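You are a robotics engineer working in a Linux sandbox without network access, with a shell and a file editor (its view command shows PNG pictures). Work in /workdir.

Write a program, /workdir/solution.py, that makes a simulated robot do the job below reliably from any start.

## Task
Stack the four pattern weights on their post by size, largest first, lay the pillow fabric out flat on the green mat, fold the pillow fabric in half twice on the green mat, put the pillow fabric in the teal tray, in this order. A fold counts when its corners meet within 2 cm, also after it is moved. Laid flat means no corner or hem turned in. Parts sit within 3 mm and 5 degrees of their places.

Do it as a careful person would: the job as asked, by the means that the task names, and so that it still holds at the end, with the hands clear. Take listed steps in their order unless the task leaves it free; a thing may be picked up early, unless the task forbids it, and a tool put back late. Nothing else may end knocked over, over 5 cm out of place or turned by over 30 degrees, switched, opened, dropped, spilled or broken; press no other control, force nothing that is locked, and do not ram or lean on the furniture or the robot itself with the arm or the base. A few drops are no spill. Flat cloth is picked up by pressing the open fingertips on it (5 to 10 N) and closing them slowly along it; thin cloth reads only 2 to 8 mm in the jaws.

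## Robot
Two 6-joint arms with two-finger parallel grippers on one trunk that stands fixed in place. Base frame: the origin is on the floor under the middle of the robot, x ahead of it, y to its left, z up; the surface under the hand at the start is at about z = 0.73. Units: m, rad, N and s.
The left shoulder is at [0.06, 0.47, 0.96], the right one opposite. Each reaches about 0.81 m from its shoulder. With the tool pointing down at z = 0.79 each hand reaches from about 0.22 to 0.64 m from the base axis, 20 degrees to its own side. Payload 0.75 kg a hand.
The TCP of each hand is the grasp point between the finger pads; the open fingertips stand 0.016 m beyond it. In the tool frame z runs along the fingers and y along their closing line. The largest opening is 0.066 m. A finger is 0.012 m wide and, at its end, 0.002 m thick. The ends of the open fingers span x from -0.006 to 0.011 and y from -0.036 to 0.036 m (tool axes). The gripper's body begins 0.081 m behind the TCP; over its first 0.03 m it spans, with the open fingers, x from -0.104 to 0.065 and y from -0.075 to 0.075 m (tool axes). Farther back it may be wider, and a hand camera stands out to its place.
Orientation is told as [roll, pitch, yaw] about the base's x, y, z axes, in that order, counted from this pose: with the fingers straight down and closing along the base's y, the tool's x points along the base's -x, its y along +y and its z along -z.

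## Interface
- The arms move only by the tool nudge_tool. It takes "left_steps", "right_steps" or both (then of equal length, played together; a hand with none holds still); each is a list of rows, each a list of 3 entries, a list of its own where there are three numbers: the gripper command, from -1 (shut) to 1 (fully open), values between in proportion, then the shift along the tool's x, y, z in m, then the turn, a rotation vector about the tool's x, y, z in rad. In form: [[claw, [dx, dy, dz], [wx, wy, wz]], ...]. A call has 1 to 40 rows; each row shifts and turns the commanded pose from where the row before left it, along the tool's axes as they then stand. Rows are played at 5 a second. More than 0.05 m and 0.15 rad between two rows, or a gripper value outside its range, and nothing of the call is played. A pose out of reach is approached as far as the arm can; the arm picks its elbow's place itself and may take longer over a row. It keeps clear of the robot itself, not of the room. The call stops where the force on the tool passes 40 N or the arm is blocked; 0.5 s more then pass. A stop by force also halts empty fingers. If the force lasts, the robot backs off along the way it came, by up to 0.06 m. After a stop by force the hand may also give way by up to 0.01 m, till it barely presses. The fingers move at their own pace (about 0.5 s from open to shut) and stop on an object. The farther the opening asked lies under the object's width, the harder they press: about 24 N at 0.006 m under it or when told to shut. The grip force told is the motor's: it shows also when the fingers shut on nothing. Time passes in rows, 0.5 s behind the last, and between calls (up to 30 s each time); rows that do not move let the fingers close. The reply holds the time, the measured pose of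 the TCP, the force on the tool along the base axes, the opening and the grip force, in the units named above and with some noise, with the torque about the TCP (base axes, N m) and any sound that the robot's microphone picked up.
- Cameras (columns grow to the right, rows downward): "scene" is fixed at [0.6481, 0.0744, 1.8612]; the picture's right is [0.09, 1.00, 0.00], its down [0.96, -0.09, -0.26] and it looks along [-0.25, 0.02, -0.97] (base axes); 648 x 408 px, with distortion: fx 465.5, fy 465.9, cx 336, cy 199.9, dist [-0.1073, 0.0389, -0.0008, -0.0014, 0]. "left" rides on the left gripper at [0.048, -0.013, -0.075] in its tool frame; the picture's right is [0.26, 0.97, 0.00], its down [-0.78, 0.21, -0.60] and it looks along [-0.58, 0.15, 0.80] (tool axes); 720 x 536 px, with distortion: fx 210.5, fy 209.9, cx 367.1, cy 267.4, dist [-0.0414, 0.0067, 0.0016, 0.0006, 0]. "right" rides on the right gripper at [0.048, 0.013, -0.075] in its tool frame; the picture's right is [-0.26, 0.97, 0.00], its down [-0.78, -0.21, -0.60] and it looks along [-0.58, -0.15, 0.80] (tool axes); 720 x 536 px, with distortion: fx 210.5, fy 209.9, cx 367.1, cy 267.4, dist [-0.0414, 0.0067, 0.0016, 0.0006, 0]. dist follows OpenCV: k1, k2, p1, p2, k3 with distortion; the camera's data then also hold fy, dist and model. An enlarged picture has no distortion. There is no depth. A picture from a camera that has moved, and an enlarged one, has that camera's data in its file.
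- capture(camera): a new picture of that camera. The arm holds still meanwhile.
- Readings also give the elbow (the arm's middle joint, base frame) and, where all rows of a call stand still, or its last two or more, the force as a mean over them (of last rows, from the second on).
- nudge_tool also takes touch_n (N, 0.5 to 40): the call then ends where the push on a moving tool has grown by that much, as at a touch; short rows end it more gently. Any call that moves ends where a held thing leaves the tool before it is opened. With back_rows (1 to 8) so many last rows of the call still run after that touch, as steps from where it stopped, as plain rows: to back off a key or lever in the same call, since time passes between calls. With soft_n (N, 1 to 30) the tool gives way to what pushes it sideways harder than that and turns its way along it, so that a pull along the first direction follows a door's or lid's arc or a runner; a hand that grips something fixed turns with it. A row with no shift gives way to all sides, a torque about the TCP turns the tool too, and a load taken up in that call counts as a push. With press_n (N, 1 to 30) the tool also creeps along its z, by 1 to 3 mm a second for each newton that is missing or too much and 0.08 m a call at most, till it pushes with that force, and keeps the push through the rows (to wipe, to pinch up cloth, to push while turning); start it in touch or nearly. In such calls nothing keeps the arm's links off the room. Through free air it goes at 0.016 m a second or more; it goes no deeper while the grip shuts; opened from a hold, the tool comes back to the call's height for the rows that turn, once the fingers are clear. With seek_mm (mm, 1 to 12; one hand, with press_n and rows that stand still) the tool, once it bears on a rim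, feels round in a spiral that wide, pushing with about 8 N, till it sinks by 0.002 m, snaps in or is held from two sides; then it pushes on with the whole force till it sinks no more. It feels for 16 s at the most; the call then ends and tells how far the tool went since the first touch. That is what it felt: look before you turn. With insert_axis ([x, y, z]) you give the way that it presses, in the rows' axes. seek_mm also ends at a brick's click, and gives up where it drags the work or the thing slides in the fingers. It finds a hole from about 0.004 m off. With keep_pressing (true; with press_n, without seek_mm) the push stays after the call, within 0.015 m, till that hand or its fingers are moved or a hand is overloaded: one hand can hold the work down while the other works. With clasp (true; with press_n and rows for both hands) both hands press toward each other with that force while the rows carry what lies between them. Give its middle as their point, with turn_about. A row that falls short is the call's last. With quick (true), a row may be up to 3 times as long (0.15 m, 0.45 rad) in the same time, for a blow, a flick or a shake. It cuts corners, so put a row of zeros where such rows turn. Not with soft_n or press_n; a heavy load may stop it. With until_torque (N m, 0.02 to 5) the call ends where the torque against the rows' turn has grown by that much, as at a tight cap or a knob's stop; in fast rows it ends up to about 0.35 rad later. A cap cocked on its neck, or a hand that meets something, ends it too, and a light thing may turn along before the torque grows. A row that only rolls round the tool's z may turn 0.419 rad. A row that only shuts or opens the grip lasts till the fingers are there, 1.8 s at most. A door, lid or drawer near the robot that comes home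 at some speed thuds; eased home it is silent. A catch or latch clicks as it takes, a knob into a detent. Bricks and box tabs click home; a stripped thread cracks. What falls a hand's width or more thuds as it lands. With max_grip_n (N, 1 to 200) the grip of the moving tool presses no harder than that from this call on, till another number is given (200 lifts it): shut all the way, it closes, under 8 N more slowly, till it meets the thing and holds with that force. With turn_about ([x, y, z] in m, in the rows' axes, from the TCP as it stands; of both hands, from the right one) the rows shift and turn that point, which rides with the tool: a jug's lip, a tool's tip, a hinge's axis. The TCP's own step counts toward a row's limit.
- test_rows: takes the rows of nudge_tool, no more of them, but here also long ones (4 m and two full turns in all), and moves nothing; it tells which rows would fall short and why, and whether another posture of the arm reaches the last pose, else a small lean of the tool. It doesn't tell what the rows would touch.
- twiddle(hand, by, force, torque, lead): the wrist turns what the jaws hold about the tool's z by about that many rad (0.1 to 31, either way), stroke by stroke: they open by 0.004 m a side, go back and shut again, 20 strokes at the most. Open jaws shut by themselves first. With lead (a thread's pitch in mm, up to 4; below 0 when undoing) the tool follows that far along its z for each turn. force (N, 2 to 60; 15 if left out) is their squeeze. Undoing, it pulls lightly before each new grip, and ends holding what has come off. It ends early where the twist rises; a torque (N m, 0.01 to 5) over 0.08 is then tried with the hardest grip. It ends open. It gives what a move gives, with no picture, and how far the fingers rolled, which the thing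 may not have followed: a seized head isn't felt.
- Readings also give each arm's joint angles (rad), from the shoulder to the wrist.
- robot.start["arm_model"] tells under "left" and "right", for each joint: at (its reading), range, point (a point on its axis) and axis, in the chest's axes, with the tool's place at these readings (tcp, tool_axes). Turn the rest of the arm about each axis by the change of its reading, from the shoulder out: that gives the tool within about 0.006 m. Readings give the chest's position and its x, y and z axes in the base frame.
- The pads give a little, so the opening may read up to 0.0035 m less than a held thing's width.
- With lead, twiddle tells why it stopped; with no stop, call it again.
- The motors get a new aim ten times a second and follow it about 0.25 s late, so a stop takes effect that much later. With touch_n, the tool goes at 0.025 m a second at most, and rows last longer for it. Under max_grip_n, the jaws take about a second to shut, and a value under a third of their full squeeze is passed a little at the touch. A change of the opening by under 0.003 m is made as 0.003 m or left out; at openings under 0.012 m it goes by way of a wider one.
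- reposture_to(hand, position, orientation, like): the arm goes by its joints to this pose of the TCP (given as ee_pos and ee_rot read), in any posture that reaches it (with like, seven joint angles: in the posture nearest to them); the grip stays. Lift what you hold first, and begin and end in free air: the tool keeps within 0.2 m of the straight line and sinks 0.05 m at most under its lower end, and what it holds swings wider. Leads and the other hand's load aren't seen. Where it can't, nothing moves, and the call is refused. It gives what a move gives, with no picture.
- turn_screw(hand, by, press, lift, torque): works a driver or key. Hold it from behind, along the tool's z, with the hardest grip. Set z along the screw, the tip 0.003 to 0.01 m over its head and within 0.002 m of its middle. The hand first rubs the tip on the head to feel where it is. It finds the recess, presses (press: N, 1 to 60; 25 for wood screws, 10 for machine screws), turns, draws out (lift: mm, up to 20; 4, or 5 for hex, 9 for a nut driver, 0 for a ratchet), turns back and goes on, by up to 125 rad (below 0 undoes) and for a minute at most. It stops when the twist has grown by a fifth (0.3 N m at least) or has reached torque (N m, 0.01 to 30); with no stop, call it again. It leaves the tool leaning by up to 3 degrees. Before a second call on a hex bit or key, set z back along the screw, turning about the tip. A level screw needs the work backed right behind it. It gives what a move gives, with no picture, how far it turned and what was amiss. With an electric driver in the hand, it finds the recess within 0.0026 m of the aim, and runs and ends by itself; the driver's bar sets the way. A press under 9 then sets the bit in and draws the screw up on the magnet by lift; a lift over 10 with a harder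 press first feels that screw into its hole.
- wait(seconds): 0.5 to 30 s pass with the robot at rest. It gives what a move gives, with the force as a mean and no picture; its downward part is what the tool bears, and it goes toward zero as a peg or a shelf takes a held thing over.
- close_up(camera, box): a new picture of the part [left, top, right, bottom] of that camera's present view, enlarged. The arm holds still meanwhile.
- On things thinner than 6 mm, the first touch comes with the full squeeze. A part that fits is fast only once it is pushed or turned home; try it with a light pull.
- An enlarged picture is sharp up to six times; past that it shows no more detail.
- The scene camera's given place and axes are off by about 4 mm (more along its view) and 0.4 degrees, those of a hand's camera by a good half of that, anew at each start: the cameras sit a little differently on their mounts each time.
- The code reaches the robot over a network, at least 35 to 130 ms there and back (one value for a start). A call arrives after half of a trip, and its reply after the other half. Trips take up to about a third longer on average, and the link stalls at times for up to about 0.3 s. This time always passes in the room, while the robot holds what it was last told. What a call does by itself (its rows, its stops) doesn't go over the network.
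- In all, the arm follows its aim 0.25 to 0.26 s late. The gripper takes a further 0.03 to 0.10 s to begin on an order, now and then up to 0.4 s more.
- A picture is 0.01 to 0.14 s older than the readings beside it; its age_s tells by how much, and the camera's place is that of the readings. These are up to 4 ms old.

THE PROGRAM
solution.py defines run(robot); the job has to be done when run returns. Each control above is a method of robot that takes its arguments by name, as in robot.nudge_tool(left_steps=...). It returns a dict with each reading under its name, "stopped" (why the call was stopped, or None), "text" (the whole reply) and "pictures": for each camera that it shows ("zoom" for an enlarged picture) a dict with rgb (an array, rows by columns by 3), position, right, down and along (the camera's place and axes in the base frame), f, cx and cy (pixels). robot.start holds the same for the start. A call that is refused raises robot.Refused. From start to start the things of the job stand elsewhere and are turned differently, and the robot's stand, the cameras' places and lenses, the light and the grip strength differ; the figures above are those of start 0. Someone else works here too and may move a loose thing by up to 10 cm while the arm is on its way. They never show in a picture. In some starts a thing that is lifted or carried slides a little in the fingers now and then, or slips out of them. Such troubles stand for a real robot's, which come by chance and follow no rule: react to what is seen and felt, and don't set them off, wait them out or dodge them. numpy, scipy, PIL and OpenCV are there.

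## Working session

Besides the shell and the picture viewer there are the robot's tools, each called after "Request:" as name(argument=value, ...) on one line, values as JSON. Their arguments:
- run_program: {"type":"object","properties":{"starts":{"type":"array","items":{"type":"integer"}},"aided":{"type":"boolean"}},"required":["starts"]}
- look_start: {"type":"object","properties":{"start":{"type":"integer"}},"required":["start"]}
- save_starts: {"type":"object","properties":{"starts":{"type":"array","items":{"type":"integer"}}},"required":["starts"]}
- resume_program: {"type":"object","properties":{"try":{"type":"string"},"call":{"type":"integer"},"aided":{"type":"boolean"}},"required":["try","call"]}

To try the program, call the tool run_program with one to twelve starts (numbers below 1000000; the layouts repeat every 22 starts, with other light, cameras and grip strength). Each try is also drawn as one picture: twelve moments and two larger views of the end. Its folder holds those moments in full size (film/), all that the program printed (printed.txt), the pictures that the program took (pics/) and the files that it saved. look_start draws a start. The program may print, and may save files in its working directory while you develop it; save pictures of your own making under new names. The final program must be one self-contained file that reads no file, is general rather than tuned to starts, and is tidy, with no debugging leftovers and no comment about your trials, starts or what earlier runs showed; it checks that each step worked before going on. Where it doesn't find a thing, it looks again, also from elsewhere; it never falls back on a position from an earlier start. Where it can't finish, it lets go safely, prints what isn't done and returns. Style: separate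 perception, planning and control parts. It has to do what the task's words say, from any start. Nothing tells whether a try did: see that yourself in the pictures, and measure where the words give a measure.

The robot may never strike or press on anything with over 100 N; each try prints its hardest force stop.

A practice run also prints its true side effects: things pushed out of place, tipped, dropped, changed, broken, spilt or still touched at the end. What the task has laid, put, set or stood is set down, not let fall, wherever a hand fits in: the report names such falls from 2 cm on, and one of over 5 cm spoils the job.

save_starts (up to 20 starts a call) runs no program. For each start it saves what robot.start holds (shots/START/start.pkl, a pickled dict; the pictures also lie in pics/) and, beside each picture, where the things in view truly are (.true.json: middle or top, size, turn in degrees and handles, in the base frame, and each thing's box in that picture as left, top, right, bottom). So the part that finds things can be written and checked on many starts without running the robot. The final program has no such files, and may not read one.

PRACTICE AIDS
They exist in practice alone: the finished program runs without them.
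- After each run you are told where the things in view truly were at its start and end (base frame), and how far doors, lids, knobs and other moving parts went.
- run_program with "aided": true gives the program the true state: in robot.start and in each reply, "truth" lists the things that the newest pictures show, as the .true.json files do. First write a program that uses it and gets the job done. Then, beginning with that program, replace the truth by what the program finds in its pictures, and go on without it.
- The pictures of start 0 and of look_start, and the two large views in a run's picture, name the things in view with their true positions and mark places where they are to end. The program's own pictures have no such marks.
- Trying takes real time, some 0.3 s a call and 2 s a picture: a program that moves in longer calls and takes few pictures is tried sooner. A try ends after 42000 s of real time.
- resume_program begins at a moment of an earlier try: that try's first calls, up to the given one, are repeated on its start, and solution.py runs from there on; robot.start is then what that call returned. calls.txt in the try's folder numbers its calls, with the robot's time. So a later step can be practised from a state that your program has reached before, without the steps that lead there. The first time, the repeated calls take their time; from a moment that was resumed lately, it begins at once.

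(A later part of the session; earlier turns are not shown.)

View /workdir/tmp/a.png

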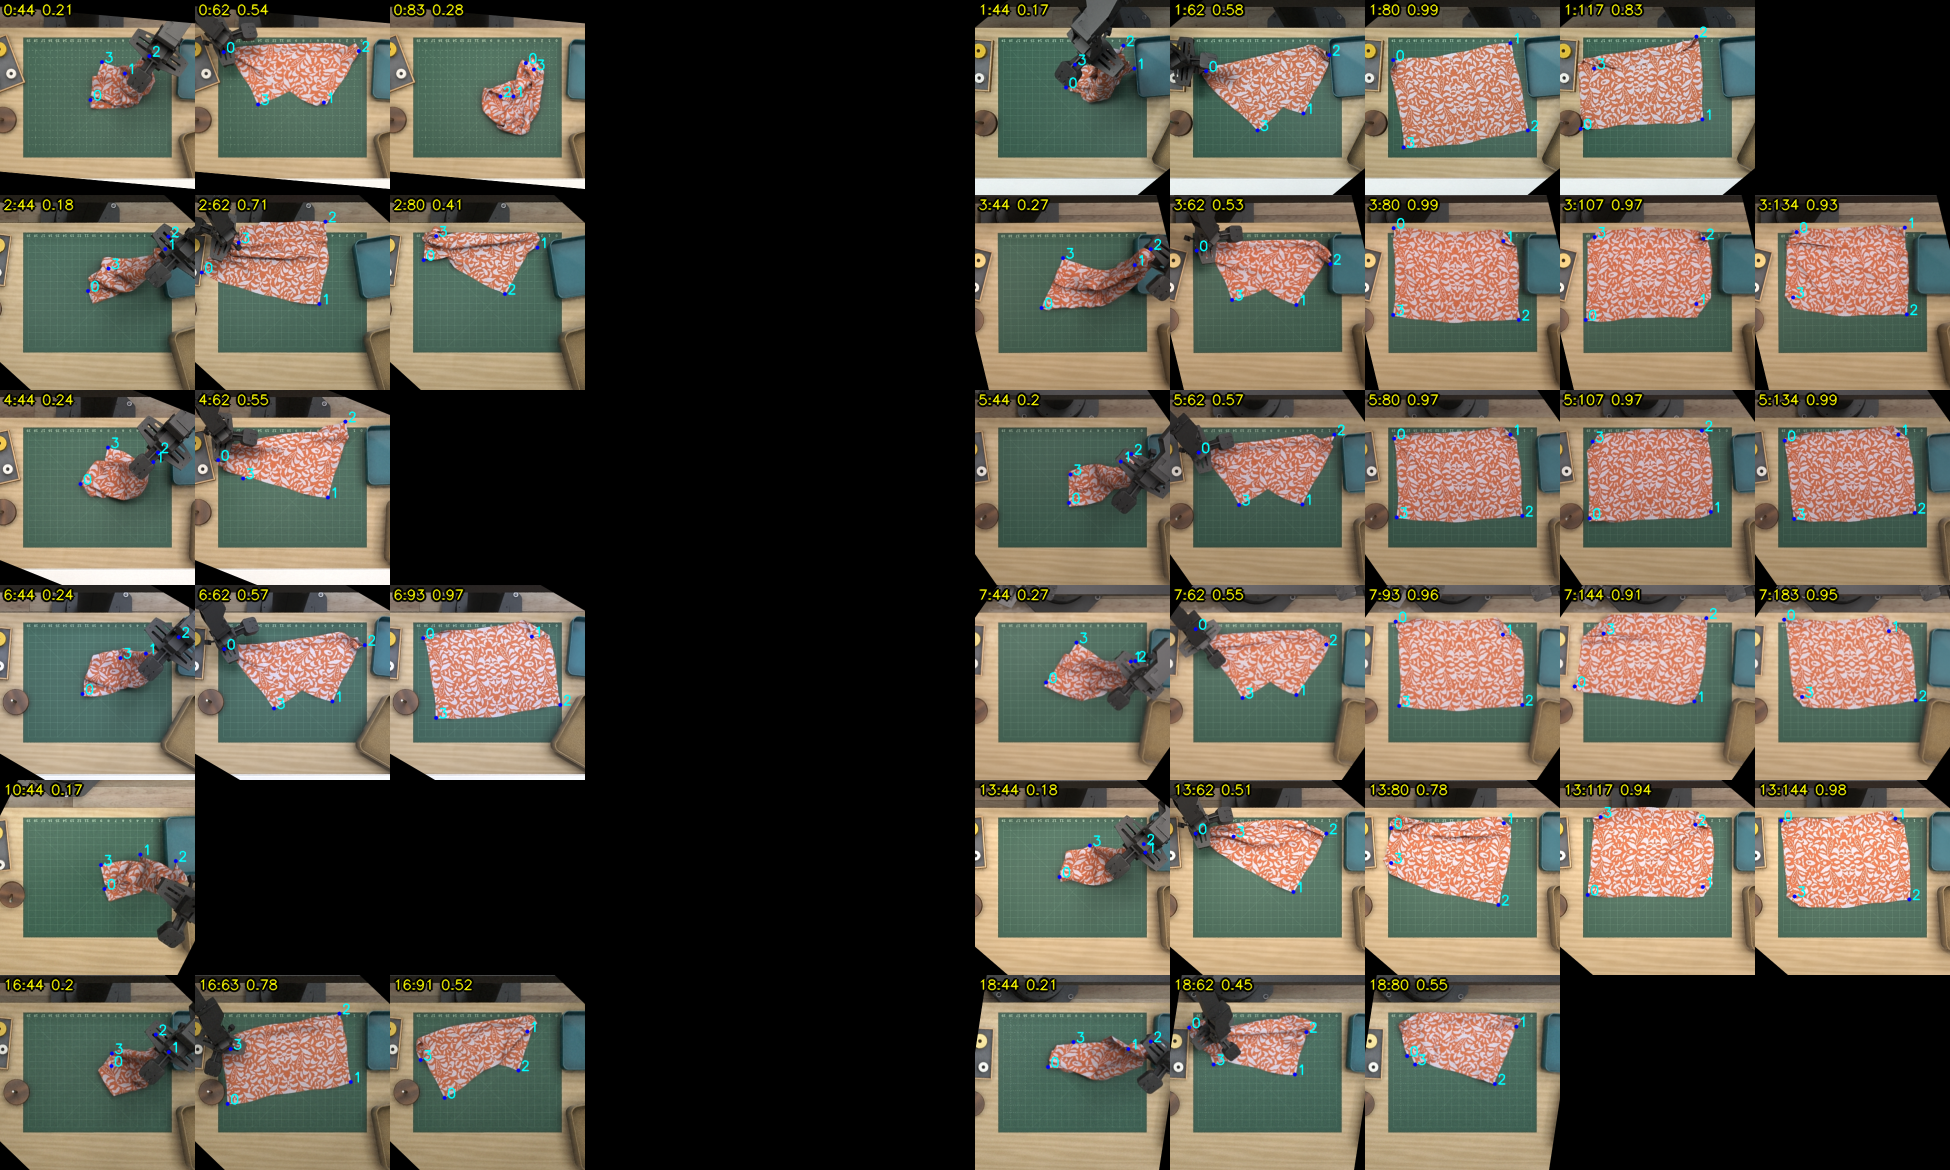

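```bash
cd /workdir; ls; wc -l src/*.py; cat src/00_head.py src/10_view.py src/20_fabric_view.py
```

```text
cam.py
core.py
dev.py
e1.py
e2.py
e3.py
e4.py
e5.py
e6.py
e7.py
e8.py
e9.py
ed.py
fitm.py
kin.py
ld.py
mk.py
mont.py
pics
reg.py
runs
shots
solution.py
src
start0
summ.py
tmp
tops.py
xlib.py
  119 src/00_head.py
  191 src/10_view.py
   80 src/20_fabric_view.py
  110 src/30_arm.py
   61 src/35_reach.py
   80 src/40_fabric_plan.py
  146 src/50_rig.py
   39 src/55_hands.py
   55 src/60_calib.py
   52 src/75_fabric.py
  933 total
"""Stack the pattern weights on their post, then spread, fold and put away the pillow fabric.

Parts, in order: geometry, perception (pictures to places), planning (places to
hand poses), control (hand poses to robot calls) and the job that ties them up.

All places are told in the base frame as pinned to the cutting mat: its inch grid
is the target against which the scene camera and both arms are calibrated.
"""
from collections import namedtuple
from itertools import combinations, product

import cv2
import numpy as np
from scipy import ndimage
from scipy.optimize import least_squares
from scipy.spatial.transform import Rotation

HANDS = ("left", "right")
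SIDE = {"left": 1.0, "right": -1.0}
TABLE_Z = 0.73
GRID_PITCH = 0.0254
MAT_SIZE = np.array([0.42, 0.52])
FULL_OPENING = 0.066
FINGERTIP = np.array([0.003, 0.0, 0.0155])  # from the TCP, in tool axes
FABRIC_SIZE = np.array([0.31, 0.435])
TRAVEL_HEIGHT = 0.125
PINCH_PUSH = 9.0
RELEASE_OPENING = 0.036
HELD_INSET = 0.018  # from a pinched corner to the jaws, along either hem
TOOL_DOWN = np.diag([-1.0, 1.0, -1.0])
UP = np.array([0.0, 0.0, 1.0])


class StepFailed(Exception):
    """A step of the job cannot be completed."""


# ======================================================================== geometry

Pose = namedtuple("Pose", "point axes")


def turn(vector):
    """Rotation matrix of a rotation vector."""
    return cv2.Rodrigues(np.asarray(vector, float))[0]


def turn_vector(matrix):
    return Rotation.from_matrix(matrix).as_rotvec()


def length(vectors):
    return np.linalg.norm(vectors, axis=-1)


def unit(vectors):
    return np.asarray(vectors) / np.maximum(length(vectors), 1e-9)[..., None]


def bearing(vector):
    return float(np.arctan2(vector[1], vector[0]))


def wrapped(angle):
    return (angle + np.pi) % (2 * np.pi) - np.pi


def heading(angle):
    return np.stack([np.cos(angle), np.sin(angle)], -1)


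def leftward(vector):
    """A plane vector turned by a quarter turn."""
    return np.array([-vector[1], vector[0]])


def above(places, height=0.0):
    """Points at a height over the table."""
    places = np.asarray(places, float)[..., :2]
    return np.concatenate([places, np.full_like(places[..., :1], TABLE_Z + height)], -1)


def blend(first, second, share):
    swing = turn_vector(first.axes.T @ second.axes)
    return Pose(first.point + share * (second.point - first.point), first.axes @ turn(share * swing))


class Rectangle(namedtuple("Rectangle", "middle size yaw")):
    """A rectangle on the table; its first axis is the one nearer to the base's x."""

    @classmethod
    def around(cls, places):
        middle, size, degrees = cv2.minAreaRect(np.float32(places[:, :2] * 1000))
        quarters = round(degrees / 90)
        size = size[::-1] if quarters % 2 else size
        return cls(np.array(middle) / 1000, np.array(size) / 1000, np.radians(degrees - 90 * quarters))

    @property
    def axes(self):
        return np.array([heading(self.yaw), leftward(heading(self.yaw))]).T

    @property
    def corners(self):
        return self.place(np.array([[-1, -1], [1, -1], [1, 1], [-1, 1]]) * self.size / 2)

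    def grown(self, margin):
        return self._replace(size=self.size + 2 * margin)

    def place(self, local):
        return self.middle + np.asarray(local) @ self.axes.T

    def local(self, places):
        return (np.asarray(places)[..., :2] - self.middle) @ self.axes

    def depth(self, places):
        """How far places lie inside the outline; negative outside."""
        return (self.size / 2 - np.abs(self.local(places))).min(-1)


# ====================================================================== perception

class View:
    """A picture with the pose and the lens of its camera."""

    def __init__(self, picture):
        self.rgb = np.ascontiguousarray(picture["rgb"], np.uint8)
        axes = np.array([picture["right"], picture["down"], picture["along"]]).T
        self.pose = Pose(np.array(picture["position"], float), turn(turn_vector(axes)))
        self.focal = np.array([picture["f"], picture.get("fy", picture["f"])], float)
        self.centre = np.array([picture["cx"], picture["cy"]], float)
        self.distortion = np.array(picture.get("dist", np.zeros(5)), float)

    @property
    def size(self):
        return np.array(self.rgb.shape[1::-1])

    def pixels(self, points):
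        """Where points show in the picture; far outside it for those out of view."""
        local = (np.asarray(points) - self.pose.point) @ self.pose.axes
        x, y = np.moveaxis(np.clip(local[..., :2] / np.maximum(local[..., 2:], 1e-4), -4, 4), -1, 0)
        k1, k2, p1, p2, k3 = self.distortion
        r = x * x + y * y
        gain = 1 + r * (k1 + r * (k2 + r * k3))
        bent = [x * gain + 2 * p1 * x * y + p2 * (r + 2 * x * x),
                y * gain + 2 * p2 * x * y + p1 * (r + 2 * y * y)]
        return self.centre + self.focal * np.stack(bent, -1)

    def rays(self, pixels):
        lens = np.array([[self.focal[0], 0, self.centre[0]], [0, self.focal[1], self.centre[1]], [0, 0, 1]])
        flat = cv2.undistortPointsIter(np.asarray(pixels, float).reshape(-1, 1, 2), lens, self.distortion,
                                       None, None, (cv2.TERM_CRITERIA_COUNT, 25, 0)).reshape(-1, 2)
        return unit(np.c_[flat, np.ones(len(flat))] @ self.pose.axes.T)

    def box_around(self, points):
        """The part of the picture that holds these points: left, top, right, bottom."""
        pixels = self.pixels(points)
        low = np.clip(np.floor(pixels.min(0)), 0, self.size - 16)
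        high = np.clip(np.ceil(pixels.max(0)), low + 16, self.size)
        return [int(value) for value in (*low, *high)]

    def sample(self, points, image=None):
        """Colours (or another image's values) at a two-way array of points; zero out of view."""
        pixels = np.float32(np.clip(self.pixels(points), -9, 9999))
        return cv2.remap(self.rgb if image is None else image, pixels[..., 0], pixels[..., 1], cv2.INTER_LINEAR)


def hit_level(origin, rays, height=0.0):
    """Where rays meet the level plane at a height over the table."""
    return origin[:2] + rays[:, :2] * ((TABLE_Z + height - origin[2]) / rays[:, 2:])


class TopView:
    """A picture redrawn as a square map of a level plane: rows run along x, columns along y."""

    def __init__(self, view, middle, reach, step, height=0.0):
        self.step = step
        self.origin = np.asarray(middle)[:2] - reach
        count = int(round(2 * reach / step)) + 1
        self.places = self.origin + step * np.moveaxis(np.mgrid[:count, :count], 0, -1)
        self.rgb = view.sample(above(self.places, height))

    def disc(self, diameter):
        width = 2 * int(round(diameter / self.step / 2)) + 1
        return cv2.getStructuringElement(cv2.MORPH_ELLIPSE, (width, width))

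    def opened(self, mask, diameter):
        return cv2.morphologyEx(np.uint8(mask), cv2.MORPH_OPEN, self.disc(diameter)) > 0

    def closed(self, mask, diameter):
        return cv2.morphologyEx(np.uint8(mask), cv2.MORPH_CLOSE, self.disc(diameter)) > 0

    def area(self, mask):
        return np.count_nonzero(mask) * self.step ** 2

    def patches(self, mask, least_area):
        """The mask's connected parts with their holes filled, largest first."""
        labels, _ = ndimage.label(mask)
        areas = np.bincount(labels.ravel())[1:] * self.step ** 2
        return [ndimage.binary_fill_holes(labels == k + 1) for k in np.argsort(-areas) if areas[k] >= least_area]

    def outline(self, mask):
        """Places along the rim of a patch, anticlockwise."""
        rims, _ = cv2.findContours(np.uint8(mask), cv2.RETR_EXTERNAL, cv2.CHAIN_APPROX_NONE)
        return self.origin + self.step * max(rims, key=len)[:, 0, ::-1]


def hue_saturation_value(rgb):
    """Hue in degrees; saturation and value from 0 to 1."""
    return cv2.split(cv2.cvtColor(cv2.GaussianBlur(np.float32(rgb) / 255, (0, 0), 1.0), cv2.COLOR_RGB2HSV))


def mat_coloured(rgb):
    hue, saturation, value = hue_saturation_value(rgb)
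    return (hue > 100) & (hue < 172) & (saturation > 0.1) & (value > 0.14)


def wood_coloured(rgb):
    hue, saturation, value = hue_saturation_value(rgb)
    return (hue > 24) & (hue < 65) & (saturation > 0.08) & (value > 0.45)


def find_mat(view):
    top = TopView(view, (0.5, 0.0), 0.6, 0.002)
    for patch in top.patches(top.opened(top.closed(mat_coloured(top.rgb), 0.006), 0.02), 0.1):
        seen = Rectangle.around(top.outline(patch))
        if np.abs(seen.size - MAT_SIZE).max() < 0.03:
            return seen._replace(size=MAT_SIZE)
    return None


def grid_line_pixels(rgb):
    """Pixels on the middles of the mat's pale lines, and the lines' directions there."""
    on_mat = cv2.morphologyEx(np.uint8(mat_coloured(rgb)), cv2.MORPH_CLOSE, np.ones((3, 3)))
    on_mat = cv2.erode(on_mat, np.ones((9, 9))) > 0
    light = cv2.GaussianBlur(np.log(np.float32(rgb).mean(2) + 10), (0, 0), 1.3)
    dy, dx = np.gradient(light)
    (dxy, dxx), dyy = np.gradient(dx), np.gradient(dy, axis=0)
    crest = np.maximum(np.hypot((dxx - dyy) / 2, dxy) - (dxx + dyy) / 2, 1e-9) * on_mat + 1e-9
    if on_mat.sum() < 2000:
        return np.zeros((0, 2)), np.zeros((0, 2))
    at = np.nonzero(crest > min(0.008, np.percentile(crest[on_mat], 85)))
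    sine, cosine = (cv2.GaussianBlur(part * crest ** 2, (0, 0), 2)[at] for part in (-2 * dxy, dyy - dxx))
    across = heading(np.arctan2(sine, cosine) / 2)
    offset = (dx[at] * across[:, 0] + dy[at] * across[:, 1]) / crest[at]
    keep = np.nonzero(np.abs(offset) < 0.6)[0]
    keep = keep[::len(keep) // 2500 + 1]
    return (np.c_[at[1], at[0]] + across * offset[:, None])[keep], across[keep, ::-1] * [1, -1]


def camera_pose_on_mat(view, mat, far_off=False):
    """The camera's true pose, from the grid in its picture and its rough pose; None if unclear.

    far_off: the rough pose may be wrong by several degrees and by whole cells."""
    pixels, along = grid_line_pixels(view.rgb)
    if len(pixels) < 400:
        return None
    mat_axes = turn(mat.yaw * UP)
    rays = view.rays(pixels) @ mat_axes
    normals = unit(np.cross(rays, view.rays(pixels + along) @ mat_axes))
    swing = np.zeros(3)
    for scale in (0.08, 0.03) if far_off else ():
        swing = least_squares(lambda w: np.abs(normals @ turn(w).T)[:, :2].min(1), swing,
                              loss="arctan", f_scale=scale).x
    slant = np.abs(normals @ turn(swing).T)[:, :2]
    keep = (slant.min(1) < 0.1) & (rays[:, 2] < -0.45)
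    rays, axis = rays[keep], slant[keep].argmax(1)
    if np.bincount(axis, minlength=2).min() < 100:
        return None

    def in_cells(guess):
        places = hit_level(guess[3:], rays @ turn(guess[:3]).T)
        return places[np.arange(len(axis)), axis] / GRID_PITCH - 0.5

    def miss(guess):
        off_line = (in_cells(guess) + 0.5) % 1 - 0.5
        return off_line * GRID_PITCH * rays[:, 2] ** 2 * view.focal[0] / (guess[5] - TABLE_Z)

    def phases(guess):
        waves = np.exp(2j * np.pi * in_cells(guess))
        return np.array([waves[axis == k].mean() for k in (0, 1)])

    rough = mat.local(view.pose.point)
    guess = max((np.r_[swing, rough, view.pose.point[2] + rise] for rise in np.arange(-0.02, 0.02, 0.001)),
                key=lambda option: np.abs(phases(option)).sum())
    guess[3:5] -= np.angle(phases(guess)) / (2 * np.pi) * GRID_PITCH
    for scale in (2.0, 0.7):
        guess = least_squares(miss, guess, loss="arctan", f_scale=scale, x_scale="jac", max_nfev=60).x
    if np.mean(np.abs(miss(guess)) < 0.7) < 0.75 or length(guess[:3]) > 0.25:
        return None
    axes = mat_axes @ turn(guess[:3]) @ mat_axes.T @ view.pose.axes
    guess[3:5] -= np.round((guess[3:5] - rough) / GRID_PITCH) * GRID_PITCH
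    pose = Pose(np.r_[mat.place(guess[3:5]), guess[5]], axes)
    return match_mat_outline(view, mat, pose) if far_off else pose


def match_mat_outline(view, mat, pose):
    """Shift a camera pose by the whole grid cells that make the mat's outline fit its picture."""
    rows, columns = np.mgrid[2:view.size[1]:5, 2:view.size[0]:5].reshape(2, -1)
    rays = view.rays(np.c_[columns, rows]) @ view.pose.axes @ pose.axes.T
    green, wood = (hit_level(pose.point, rays[test(view.rgb)[rows, columns] & (rays[:, 2] < -0.3)])
                   for test in (mat_coloured, wood_coloured))

    def misfit(shift):
        wrong = np.sum(mat.depth(green + shift) < -0.003) + np.sum(mat.depth(wood + shift) > 0.003)
        return wrong + 10 * length(shift) / GRID_PITCH

    shift = min((mat.axes @ cells * GRID_PITCH for cells in product((-1, 0, 1), repeat=2)), key=misfit)
    return Pose(pose.point + np.r_[shift, 0], pose.axes)


def tint(rgb):
    """How far colours lie from green toward magenta: about 0 for grey, and the same in light and shade."""
    light = np.log(cv2.GaussianBlur(np.float32(rgb), (0, 0), 1.0) + 12)
    return light @ np.float32([1, -2, 1])


def fabric_patches(top):
    """The parts of a map that show the orange and lavender print, largest first."""
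    hue, saturation, value = hue_saturation_value(top.rgb)
    tints = tint(top.rgb)
    orange = (hue > 5) & (hue < 28) & (saturation > 0.4) & (tints > 0.13)
    if top.area(orange) < 2e-4:
        return []
    bright = value > 0.4 * np.median(value[orange])
    printed = (tints > np.median(tints[orange]) - 0.27) & (bright | (saturation > 0.35))
    printed &= cv2.dilate(np.uint8(orange & bright), top.disc(0.036)) > 0
    return top.patches(top.opened(top.closed(printed, 0.003), 0.003), 4e-4)


Tip = namedtuple("Tip", "place inward angle")


class Silhouette:
    """The fabric's outline on the table."""

    SPACING = 0.002

    def __init__(self, top, patch):
        self.area = top.area(patch)
        self.middle = top.places[patch].mean(0)
        rim = ndimage.gaussian_filter1d(top.outline(patch), 1.5, axis=0, mode="wrap")
        run = np.r_[0, np.cumsum(length(np.diff(rim, axis=0)))]
        self.rim = np.stack([np.interp(np.arange(0, run[-1], self.SPACING), run, part) for part in rim.T], -1)
        self.box = Rectangle.around(self.rim)

    def depth(self, place):
        """How far a place lies inside the outline; negative outside."""
        return cv2.pointPolygonTest(np.float32(self.rim), (float(place[0]), float(place[1])), True)

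    def stretch(self, place, distance):
        """The rim from a place on for some way: anticlockwise, or back if the distance is negative."""
        steps = np.arange(int(abs(distance) / self.SPACING) + 1) * int(np.sign(distance))
        return self.rim[(np.argmin(length(self.rim - place)) + steps) % len(self.rim)]

    def tip_at(self, place):
        ahead, behind = (unit(self.stretch(place, way)[-1] - place) for way in (0.045, -0.045))
        angle = (bearing(behind) - bearing(ahead)) % (2 * np.pi)
        return Tip(place, heading(bearing(ahead) + angle / 2), angle)

    def tip_toward(self, direction):
        return self.tip_at(self.rim[np.argmax(self.rim @ direction)])

    def tips(self):
        """The outline's pointed places, anticlockwise."""
        angles = np.array([self.tip_at(place).angle for place in self.rim])
        sharpest = angles == ndimage.minimum_filter1d(angles, 31, mode="wrap")
        return [self.tip_at(place) for place in self.rim[sharpest & (angles < 2.3)]]

    def corners(self):
        """The four outermost tips: near right, far right, far left, near left."""
        return [self.tip_toward(self.box.axes @ np.sign(self.box.local(corner))) for corner in self.box.corners]

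    def bulge(self, first, second):
        """How far the rim strays from the straight line between two places on it, anticlockwise."""
        chord = second - first
        return np.abs((self.stretch(first, length(chord)) - first) @ leftward(unit(chord))).max()


def tip_near(view, tip):
    """A tip of the fabric as a closer picture shows it; None if it is gone."""
    top = TopView(view, tip.place, 0.13, 0.001, 0.002)
    patches = fabric_patches(top)
    if not patches:
        return None
    seen = Silhouette(top, patches[0])
    near = seen.rim[length(seen.rim - tip.place) < 0.05]
    found = seen.tip_at(near[np.argmin(near @ tip.inward)]) if len(near) else None
    return found if found and length(found.place - tip.place) < 0.045 else None
```

```bash
cd /workdir; cat src/30_arm.py src/35_reach.py src/40_fabric_plan.py
```

```text
# ======================================================================== planning

class ArmModel:
    """One arm's kinematics, both as its motors read and as it truly stands."""

    JOINTS = [0, 1, 3, 4, 5, 6]
    LEAST_ELBOW_BEND = 0.45
    WRIST_REACH = 0.583
    # Expected size of each error: joint zeros, sag per lever, base shift and turn, camera shift and turn.
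    ERROR_SIZES = np.repeat([0.015, 0.05, 0.02, 0.01, 0.015, 0.002, 0.003], [3, 3, 6, 3, 3, 3, 3])

    def __init__(self, told, chest):
        self.zero = np.array(told["at"])[self.JOINTS]
        self.limits = np.array(told["range"])[self.JOINTS].T + [[0.025], [-0.025]]
        self.limits[0, 2] = self.LEAST_ELBOW_BEND
        self.pivots = chest.point + np.array(told["point"])[self.JOINTS] @ chest.axes.T
        self.spindles = unit(np.array(told["axis"])[self.JOINTS] @ chest.axes.T)
        self.tool = Pose(chest.point + chest.axes @ told["tcp"],
                         turn(turn_vector(chest.axes @ np.array(told["tool_axes"]).T)))
        self.shoulder = self.pivots[1]
        self.hand_length = length(self.tool.point - self.pivots[4]) + FINGERTIP[2]
        self.errors = np.zeros(len(self.ERROR_SIZES))
        self.mount = None
        self.sightings = []

    def chain(self, angles):
        """The TCP as the motors read it, with each joint's pivot and axis."""
        axes, shift, pivots, spindles = np.eye(3), np.zeros(3), [], []
        for pivot, spindle, angle in zip(self.pivots, self.spindles, angles - self.zero):
            pivots.append(axes @ pivot + shift)
            spindles.append(axes @ spindle)
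            axes = axes @ turn(spindle * angle)
            shift = pivots[-1] - axes @ pivot
        return Pose(axes @ self.tool.point + shift, axes @ self.tool.axes), np.array(pivots), np.array(spindles)

    def read_pose(self, angles):
        return self.chain(angles)[0]

    def tip_pose(self, angles, errors=None):
        """The true pose of the point between the fingertips."""
        errors = self.errors if errors is None else errors
        tool, pivots, spindles = self.chain(angles)
        arms = (tool.point + pivots[4]) / 2 - pivots
        levers = spindles[:, 1] * arms[:, 0] - spindles[:, 0] * arms[:, 1]
        tool = self.read_pose(angles + errors[:6] + errors[6:12] * levers)
        base = turn(errors[15:18])
        tip = tool.point + tool.axes @ FINGERTIP
        return Pose(self.shoulder + errors[12:15] + base @ (tip - self.shoulder), base @ tool.axes)

    def camera_pose(self, angles, errors=None):
        errors = self.errors if errors is None else errors
        tip = self.tip_pose(angles, errors)
        return Pose(tip.point + tip.axes @ (self.mount.point + errors[18:21]),
                    tip.axes @ turn(errors[21:]) @ self.mount.axes)

    def calibrate(self, angles, camera):
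        """Add one true pose of the hand's camera, and fit the errors to all poses so far."""
        self.sightings.append((angles, camera))

        def misfit(scaled):
            parts = [scaled]
            for posture, seen in self.sightings:
                model = self.camera_pose(posture, scaled * self.ERROR_SIZES)
                miss = np.r_[(model.point - seen.point) / 3e-4, turn_vector(model.axes @ seen.axes.T) / 1e-3]
                parts.append(miss / (1 + miss @ miss / 25) ** 0.25)
            return np.concatenate(parts)

        fit = least_squares(misfit, self.errors / self.ERROR_SIZES, method="lm", ftol=1e-4)
        self.errors = fit.x * self.ERROR_SIZES

    def solve(self, goal, seed, forward=None, ease=0.004):
        """Joint angles near the seed that bring the fingertips to a pose, and how far they miss it.

        The ease trades a little of the hand's lean for a quiet forearm where the wrist is straight."""
        forward = forward or self.tip_pose
        angles = np.array(seed, float)
        weights = np.repeat([1.0, 0.1], 3)
        roll = ease * np.eye(6)[3]
        for _ in range(40):
            pose = forward(angles)
            miss = weights * np.r_[goal.point - pose.point, turn_vector(goal.axes @ pose.axes.T)]
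            _, pivots, spindles = self.chain(angles)
            slopes = np.vstack([weights[:, None] * np.c_[np.cross(spindles, pose.point - pivots), spindles].T, roll])
            step = np.linalg.solve(slopes.T @ slopes + 1e-5 * np.eye(6), slopes.T @ np.r_[miss, -roll @ angles])
            moved = np.clip(angles + step * min(1, 0.4 / max(np.abs(step).max(), 1e-9)), *self.limits)
            if np.abs(moved - angles).max() < 1e-4:
                break
            angles = moved
        return angles, float(length(miss))

    def overreach(self, point, axes):
        """By how much the wrist would have to go beyond its reach."""
        wrist = point - self.hand_length * axes[..., 2]
        return length(wrist - self.shoulder - self.errors[12:15]) - self.WRIST_REACH

    def within(self, place, radius):
        """A place, drawn in toward the shoulder if it lies farther out than a radius."""
        return self.shoulder[:2] + self.outward(place) * min(radius, length(place[:2] - self.shoulder[:2]))

    def outward(self, place):
        return unit(np.asarray(place)[:2] - self.shoulder[:2])


def hand_axes(facing, lean=0.0, toward=None):
    """Tool axes for a hand that points down, its camera looking along `facing` and its jaws across
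    that; the fingers then lean by an angle toward `toward` (by default, the way that it faces)."""
    toward = facing if toward is None else toward
    return turn(-lean * np.r_[leftward(unit(toward)), 0]) @ turn(bearing(facing) * UP) @ TOOL_DOWN


Obstacle = namedtuple("Obstacle", "outline height")


def hand_shape(opening):
    """Points on the outside of a hand, from the point between its fingertips, in tool axes."""
    halves = [(0.005 + 0.38 * back, opening / 2 + 0.002 + 0.42 * back, back) for back in np.linspace(0, 0.063, 8)]
    halves += [(0.022, 0.076, 0.09), (0.022, 0.05, 0.09), (0.0, 0.076, 0.09), (0.035, 0.035, 0.19)]
    points = [(a * x, b * y, -back) for x, y, back in halves for a, b in product((-1, 1), repeat=2)]
    camera_and_mount = [(0.04, 0.089), (0.06, 0.089), (-0.075, 0.122), (-0.105, 0.11), (-0.118, 0.135)]
    return np.array(points + [(x, y, -back) for x, back in camera_and_mount for y in (-0.024, 0, 0.024)])


def clearance(obstacles, points, inside=None):
    """How far points lie from the nearest obstacle; the one given as `inside` is hollow."""
    least = np.full(points.shape[:-1], 1.0)
    for obstacle in obstacles:
        aside = obstacle.outline.depth(points) * (1 if obstacle is inside else -1)
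        least = np.minimum(least, np.maximum(aside, points[..., 2] - TABLE_Z - obstacle.height))
    return least


def hand_pose(arm, point, facing=None, obstacles=(), opening=0.0, twist=0.0, level=False, inside=None):
    """The pose that gets the fingertips to a point clear of obstacles, as upright and as nearly
    facing a given way as can be; also what that costs, which is over 10 if it cannot be done.

    twist: how far the hand may be turned from that way.  level: both fingertips at one height."""
    outward = arm.outward(point)
    wanted = bearing(outward if facing is None else facing)
    leans = np.arange(-0.6, 1.5, 0.06)
    turns, ahead, aside = (part.ravel() for part in np.meshgrid(
        np.linspace(-twist, twist, 1 + 2 * int(twist / 0.1)), leans, [0.0] if level else np.linspace(-0.48, 0.48, 9)))
    toward = heading(wanted + turns) if level else outward[None]
    toward = toward * np.where(toward @ outward < 0, -1, 1)[:, None]
    tilts = ahead[:, None] * toward[:, ::-1] * [1, -1] + aside[:, None] * toward
    axes = (Rotation.from_rotvec(np.c_[tilts, np.zeros(len(tilts))])
            * Rotation.from_rotvec((wanted + turns)[:, None] * UP)).as_matrix() @ TOOL_DOWN
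    shape = hand_shape(opening)
    body = point + shape @ axes.transpose(0, 2, 1)
    over_table = (body[..., 2] - TABLE_Z)[:, shape[:, 2] < -0.05].min(1)
    gap = np.minimum(clearance(obstacles, body, inside).min(1), over_table)
    short = arm.overreach(point, axes)
    cost = (turns ** 2 + ahead ** 2 + 2 * aside ** 2 + 6000 * np.maximum(0.018 - gap, 0) ** 2 + 10 * (gap < 0)
            + (short > 0) * (20 + 1000 * short))
    best = np.argmin(cost)
    return Pose(np.asarray(point, float), axes[best]), cost[best]


def reaching(arm, point, facing=None):
    """An easy pose in free air."""
    return hand_pose(arm, point, facing)[0]


def facing_of(pose):
    """The way that a hand would face if it were stood upright."""
    return unit(leftward(-pose.axes[:2, 1]) - pose.axes[:2, 0])


def raised(pose, height):
    return Pose(pose.point + height * UP, pose.axes)


# How far behind a tip the inner finger is set, the opening, how much lower the outer finger stands,
# and the closing line's angle to the tip's middle line.
Bite = namedtuple("Bite", "depth opening tilt slant", defaults=(0.0, 0.0))


def plan_pinch(arm, tip, bite, obstacles):
    """The pose in which to pinch a tip of the fabric; None if the hand cannot get there."""
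    closing = across = heading(bearing(tip.inward) + bite.slant)
    inner = tip.place + bite.depth * tip.inward
    facing = leftward(closing) * (1 if leftward(closing) @ arm.outward(inner) >= 0 else -1)
    offset = bite.opening / 2 * (abs(bite.slant) < 1.5)
    for _ in range(2):
        pose, cost = hand_pose(arm, above(inner - across * offset), facing, obstacles, bite.opening, 1.5, level=True)
        across = pose.axes[:2, 1] * np.sign(pose.axes[:2, 1] @ closing)
    height = 0.001 + 0.004 * abs(pose.axes[2, 0]) + 0.3 * bite.tilt * bite.opening
    axes = turn(-bite.tilt * np.r_[leftward(across), 0]) @ pose.axes
    return Pose(above(inner - across * offset, height), axes) if cost < 10 else None


def plan_spot(mat, obstacles):
    """Where the flat fabric is to lie: on the mat, near the robot, and clear of what stands around."""
    edge = np.linspace(-0.5, 0.5, 12)
    rim = np.array([part for t in edge for part in ((t, -0.5), (t, 0.5), (0.5, t))]) * FABRIC_SIZE

    def cost(spot):
        free = clearance(obstacles, above(spot.place(rim))).min()
        elbow_room = clearance([thing for thing in obstacles if thing.height > 0.02], above(spot.corners))
        return (30 * max(0.012 - free, 0) + 30 * max(0.012 - mat.depth(spot.corners).min(), 0)
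                + 30 * np.sum(np.maximum(0.09 - elbow_room, 0) ** 2) + spot.middle[0] + spot.yaw ** 2)

    return min((Rectangle(mat.place((x, y)), FABRIC_SIZE, mat.yaw + yaw) for x, y, yaw in product(
        np.arange(-0.04, 0.041, 0.01), np.arange(-0.05, 0.051, 0.005), np.arange(-0.2, 0.21, 0.04))), key=cost)


def trailing_corner(seen, trail, held):
    """Of the tips that trailed as the fabric was laid down, the one farthest from a held place.

    What trails has hung lowest before, so it is a true corner."""
    tips = [tip for tip in seen.tips() if tip.angle < 2.2 and (tip.place - seen.middle) @ trail > 0.05]
    return max(tips or [seen.tip_toward(trail)], key=lambda tip: length(tip.place - held) + tip.place @ trail)


def carry_paths(arms, holds, body, stations, turn_over, obstacles):
    """Poses for both hands that take a held edge through stations, each a left and a right point.

    body: a place on the fabric's side of the edge.
    turn_over: for each station, how far the fabric has swung through to the other side (0 to 1)."""
    paths = {hand: [] for hand in HANDS}
    edge = holds["left"].point - holds["right"].point
    for (index, hand), (points, share) in product(enumerate(HANDS), zip(stations, turn_over)):
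        hold, arm = holds[hand], arms[hand]
        side = np.sign((body - hold.point[:2]) @ leftward(-SIDE[hand] * edge))
        slant = side * (bearing(hold.axes[:, 1]) - bearing(edge))
        mirror = side * np.clip(np.pi - 2 * ((slant + 0.5) % np.pi - 0.5), -np.pi / 2, np.pi / 2)
        twist = wrapped(bearing(facing_of(hold)) - bearing(arm.outward(points[index])))
        twist += wrapped(bearing(points[0] - points[1]) - bearing(edge)) + share * mirror
        facing = heading(bearing(arm.outward(points[index])) + np.clip(twist, -2.6, 2.6))
        paths[hand].append(hand_pose(arm, points[index], facing, obstacles, RELEASE_OPENING)[0])
    return paths


def plan_lay(arms, holds, body, span, drop, spot, obstacles, leader=None):
    """Lift the fabric over the far side of its spot, and draw it toward the robot on the way down.

    leader: a hand that rises first, so that a flap lying across the held hem falls off it."""
    ahead, across = spot.axes.T
    held = np.array([holds[hand].point[:2] for hand in HANDS])
    near = spot.middle - (FABRIC_SIZE[0] / 2 - HELD_INSET) * ahead + np.outer([0.5, -0.5], across * span)
    if leader:
        low = held[1 - HANDS.index(leader)]
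        lifted = np.array([above(low + 0.5 * (place - low), 0.37 if hand == leader else 0.05)
                           for hand, place in zip(HANDS, held)])
    else:
        lifted = above((held + near + 0.6 * drop * ahead) / 2, 0.2)
    stations = [lifted] + [above(near + way * ahead, height) for way, height in (
        (drop + 0.03, drop + 0.06), (drop + 0.03, drop + 0.015), (0.76 * drop, 0.78 * drop), (0.03, 0.03), (0.0, 0.008))]
    flips = (body - held[0]) @ leftward(held[0] - held[1]) > 0
    return carry_paths(arms, holds, body, stations, flips * np.array([0.3, 0.5, 0.5, 0.6, 1, 1]), obstacles)
```

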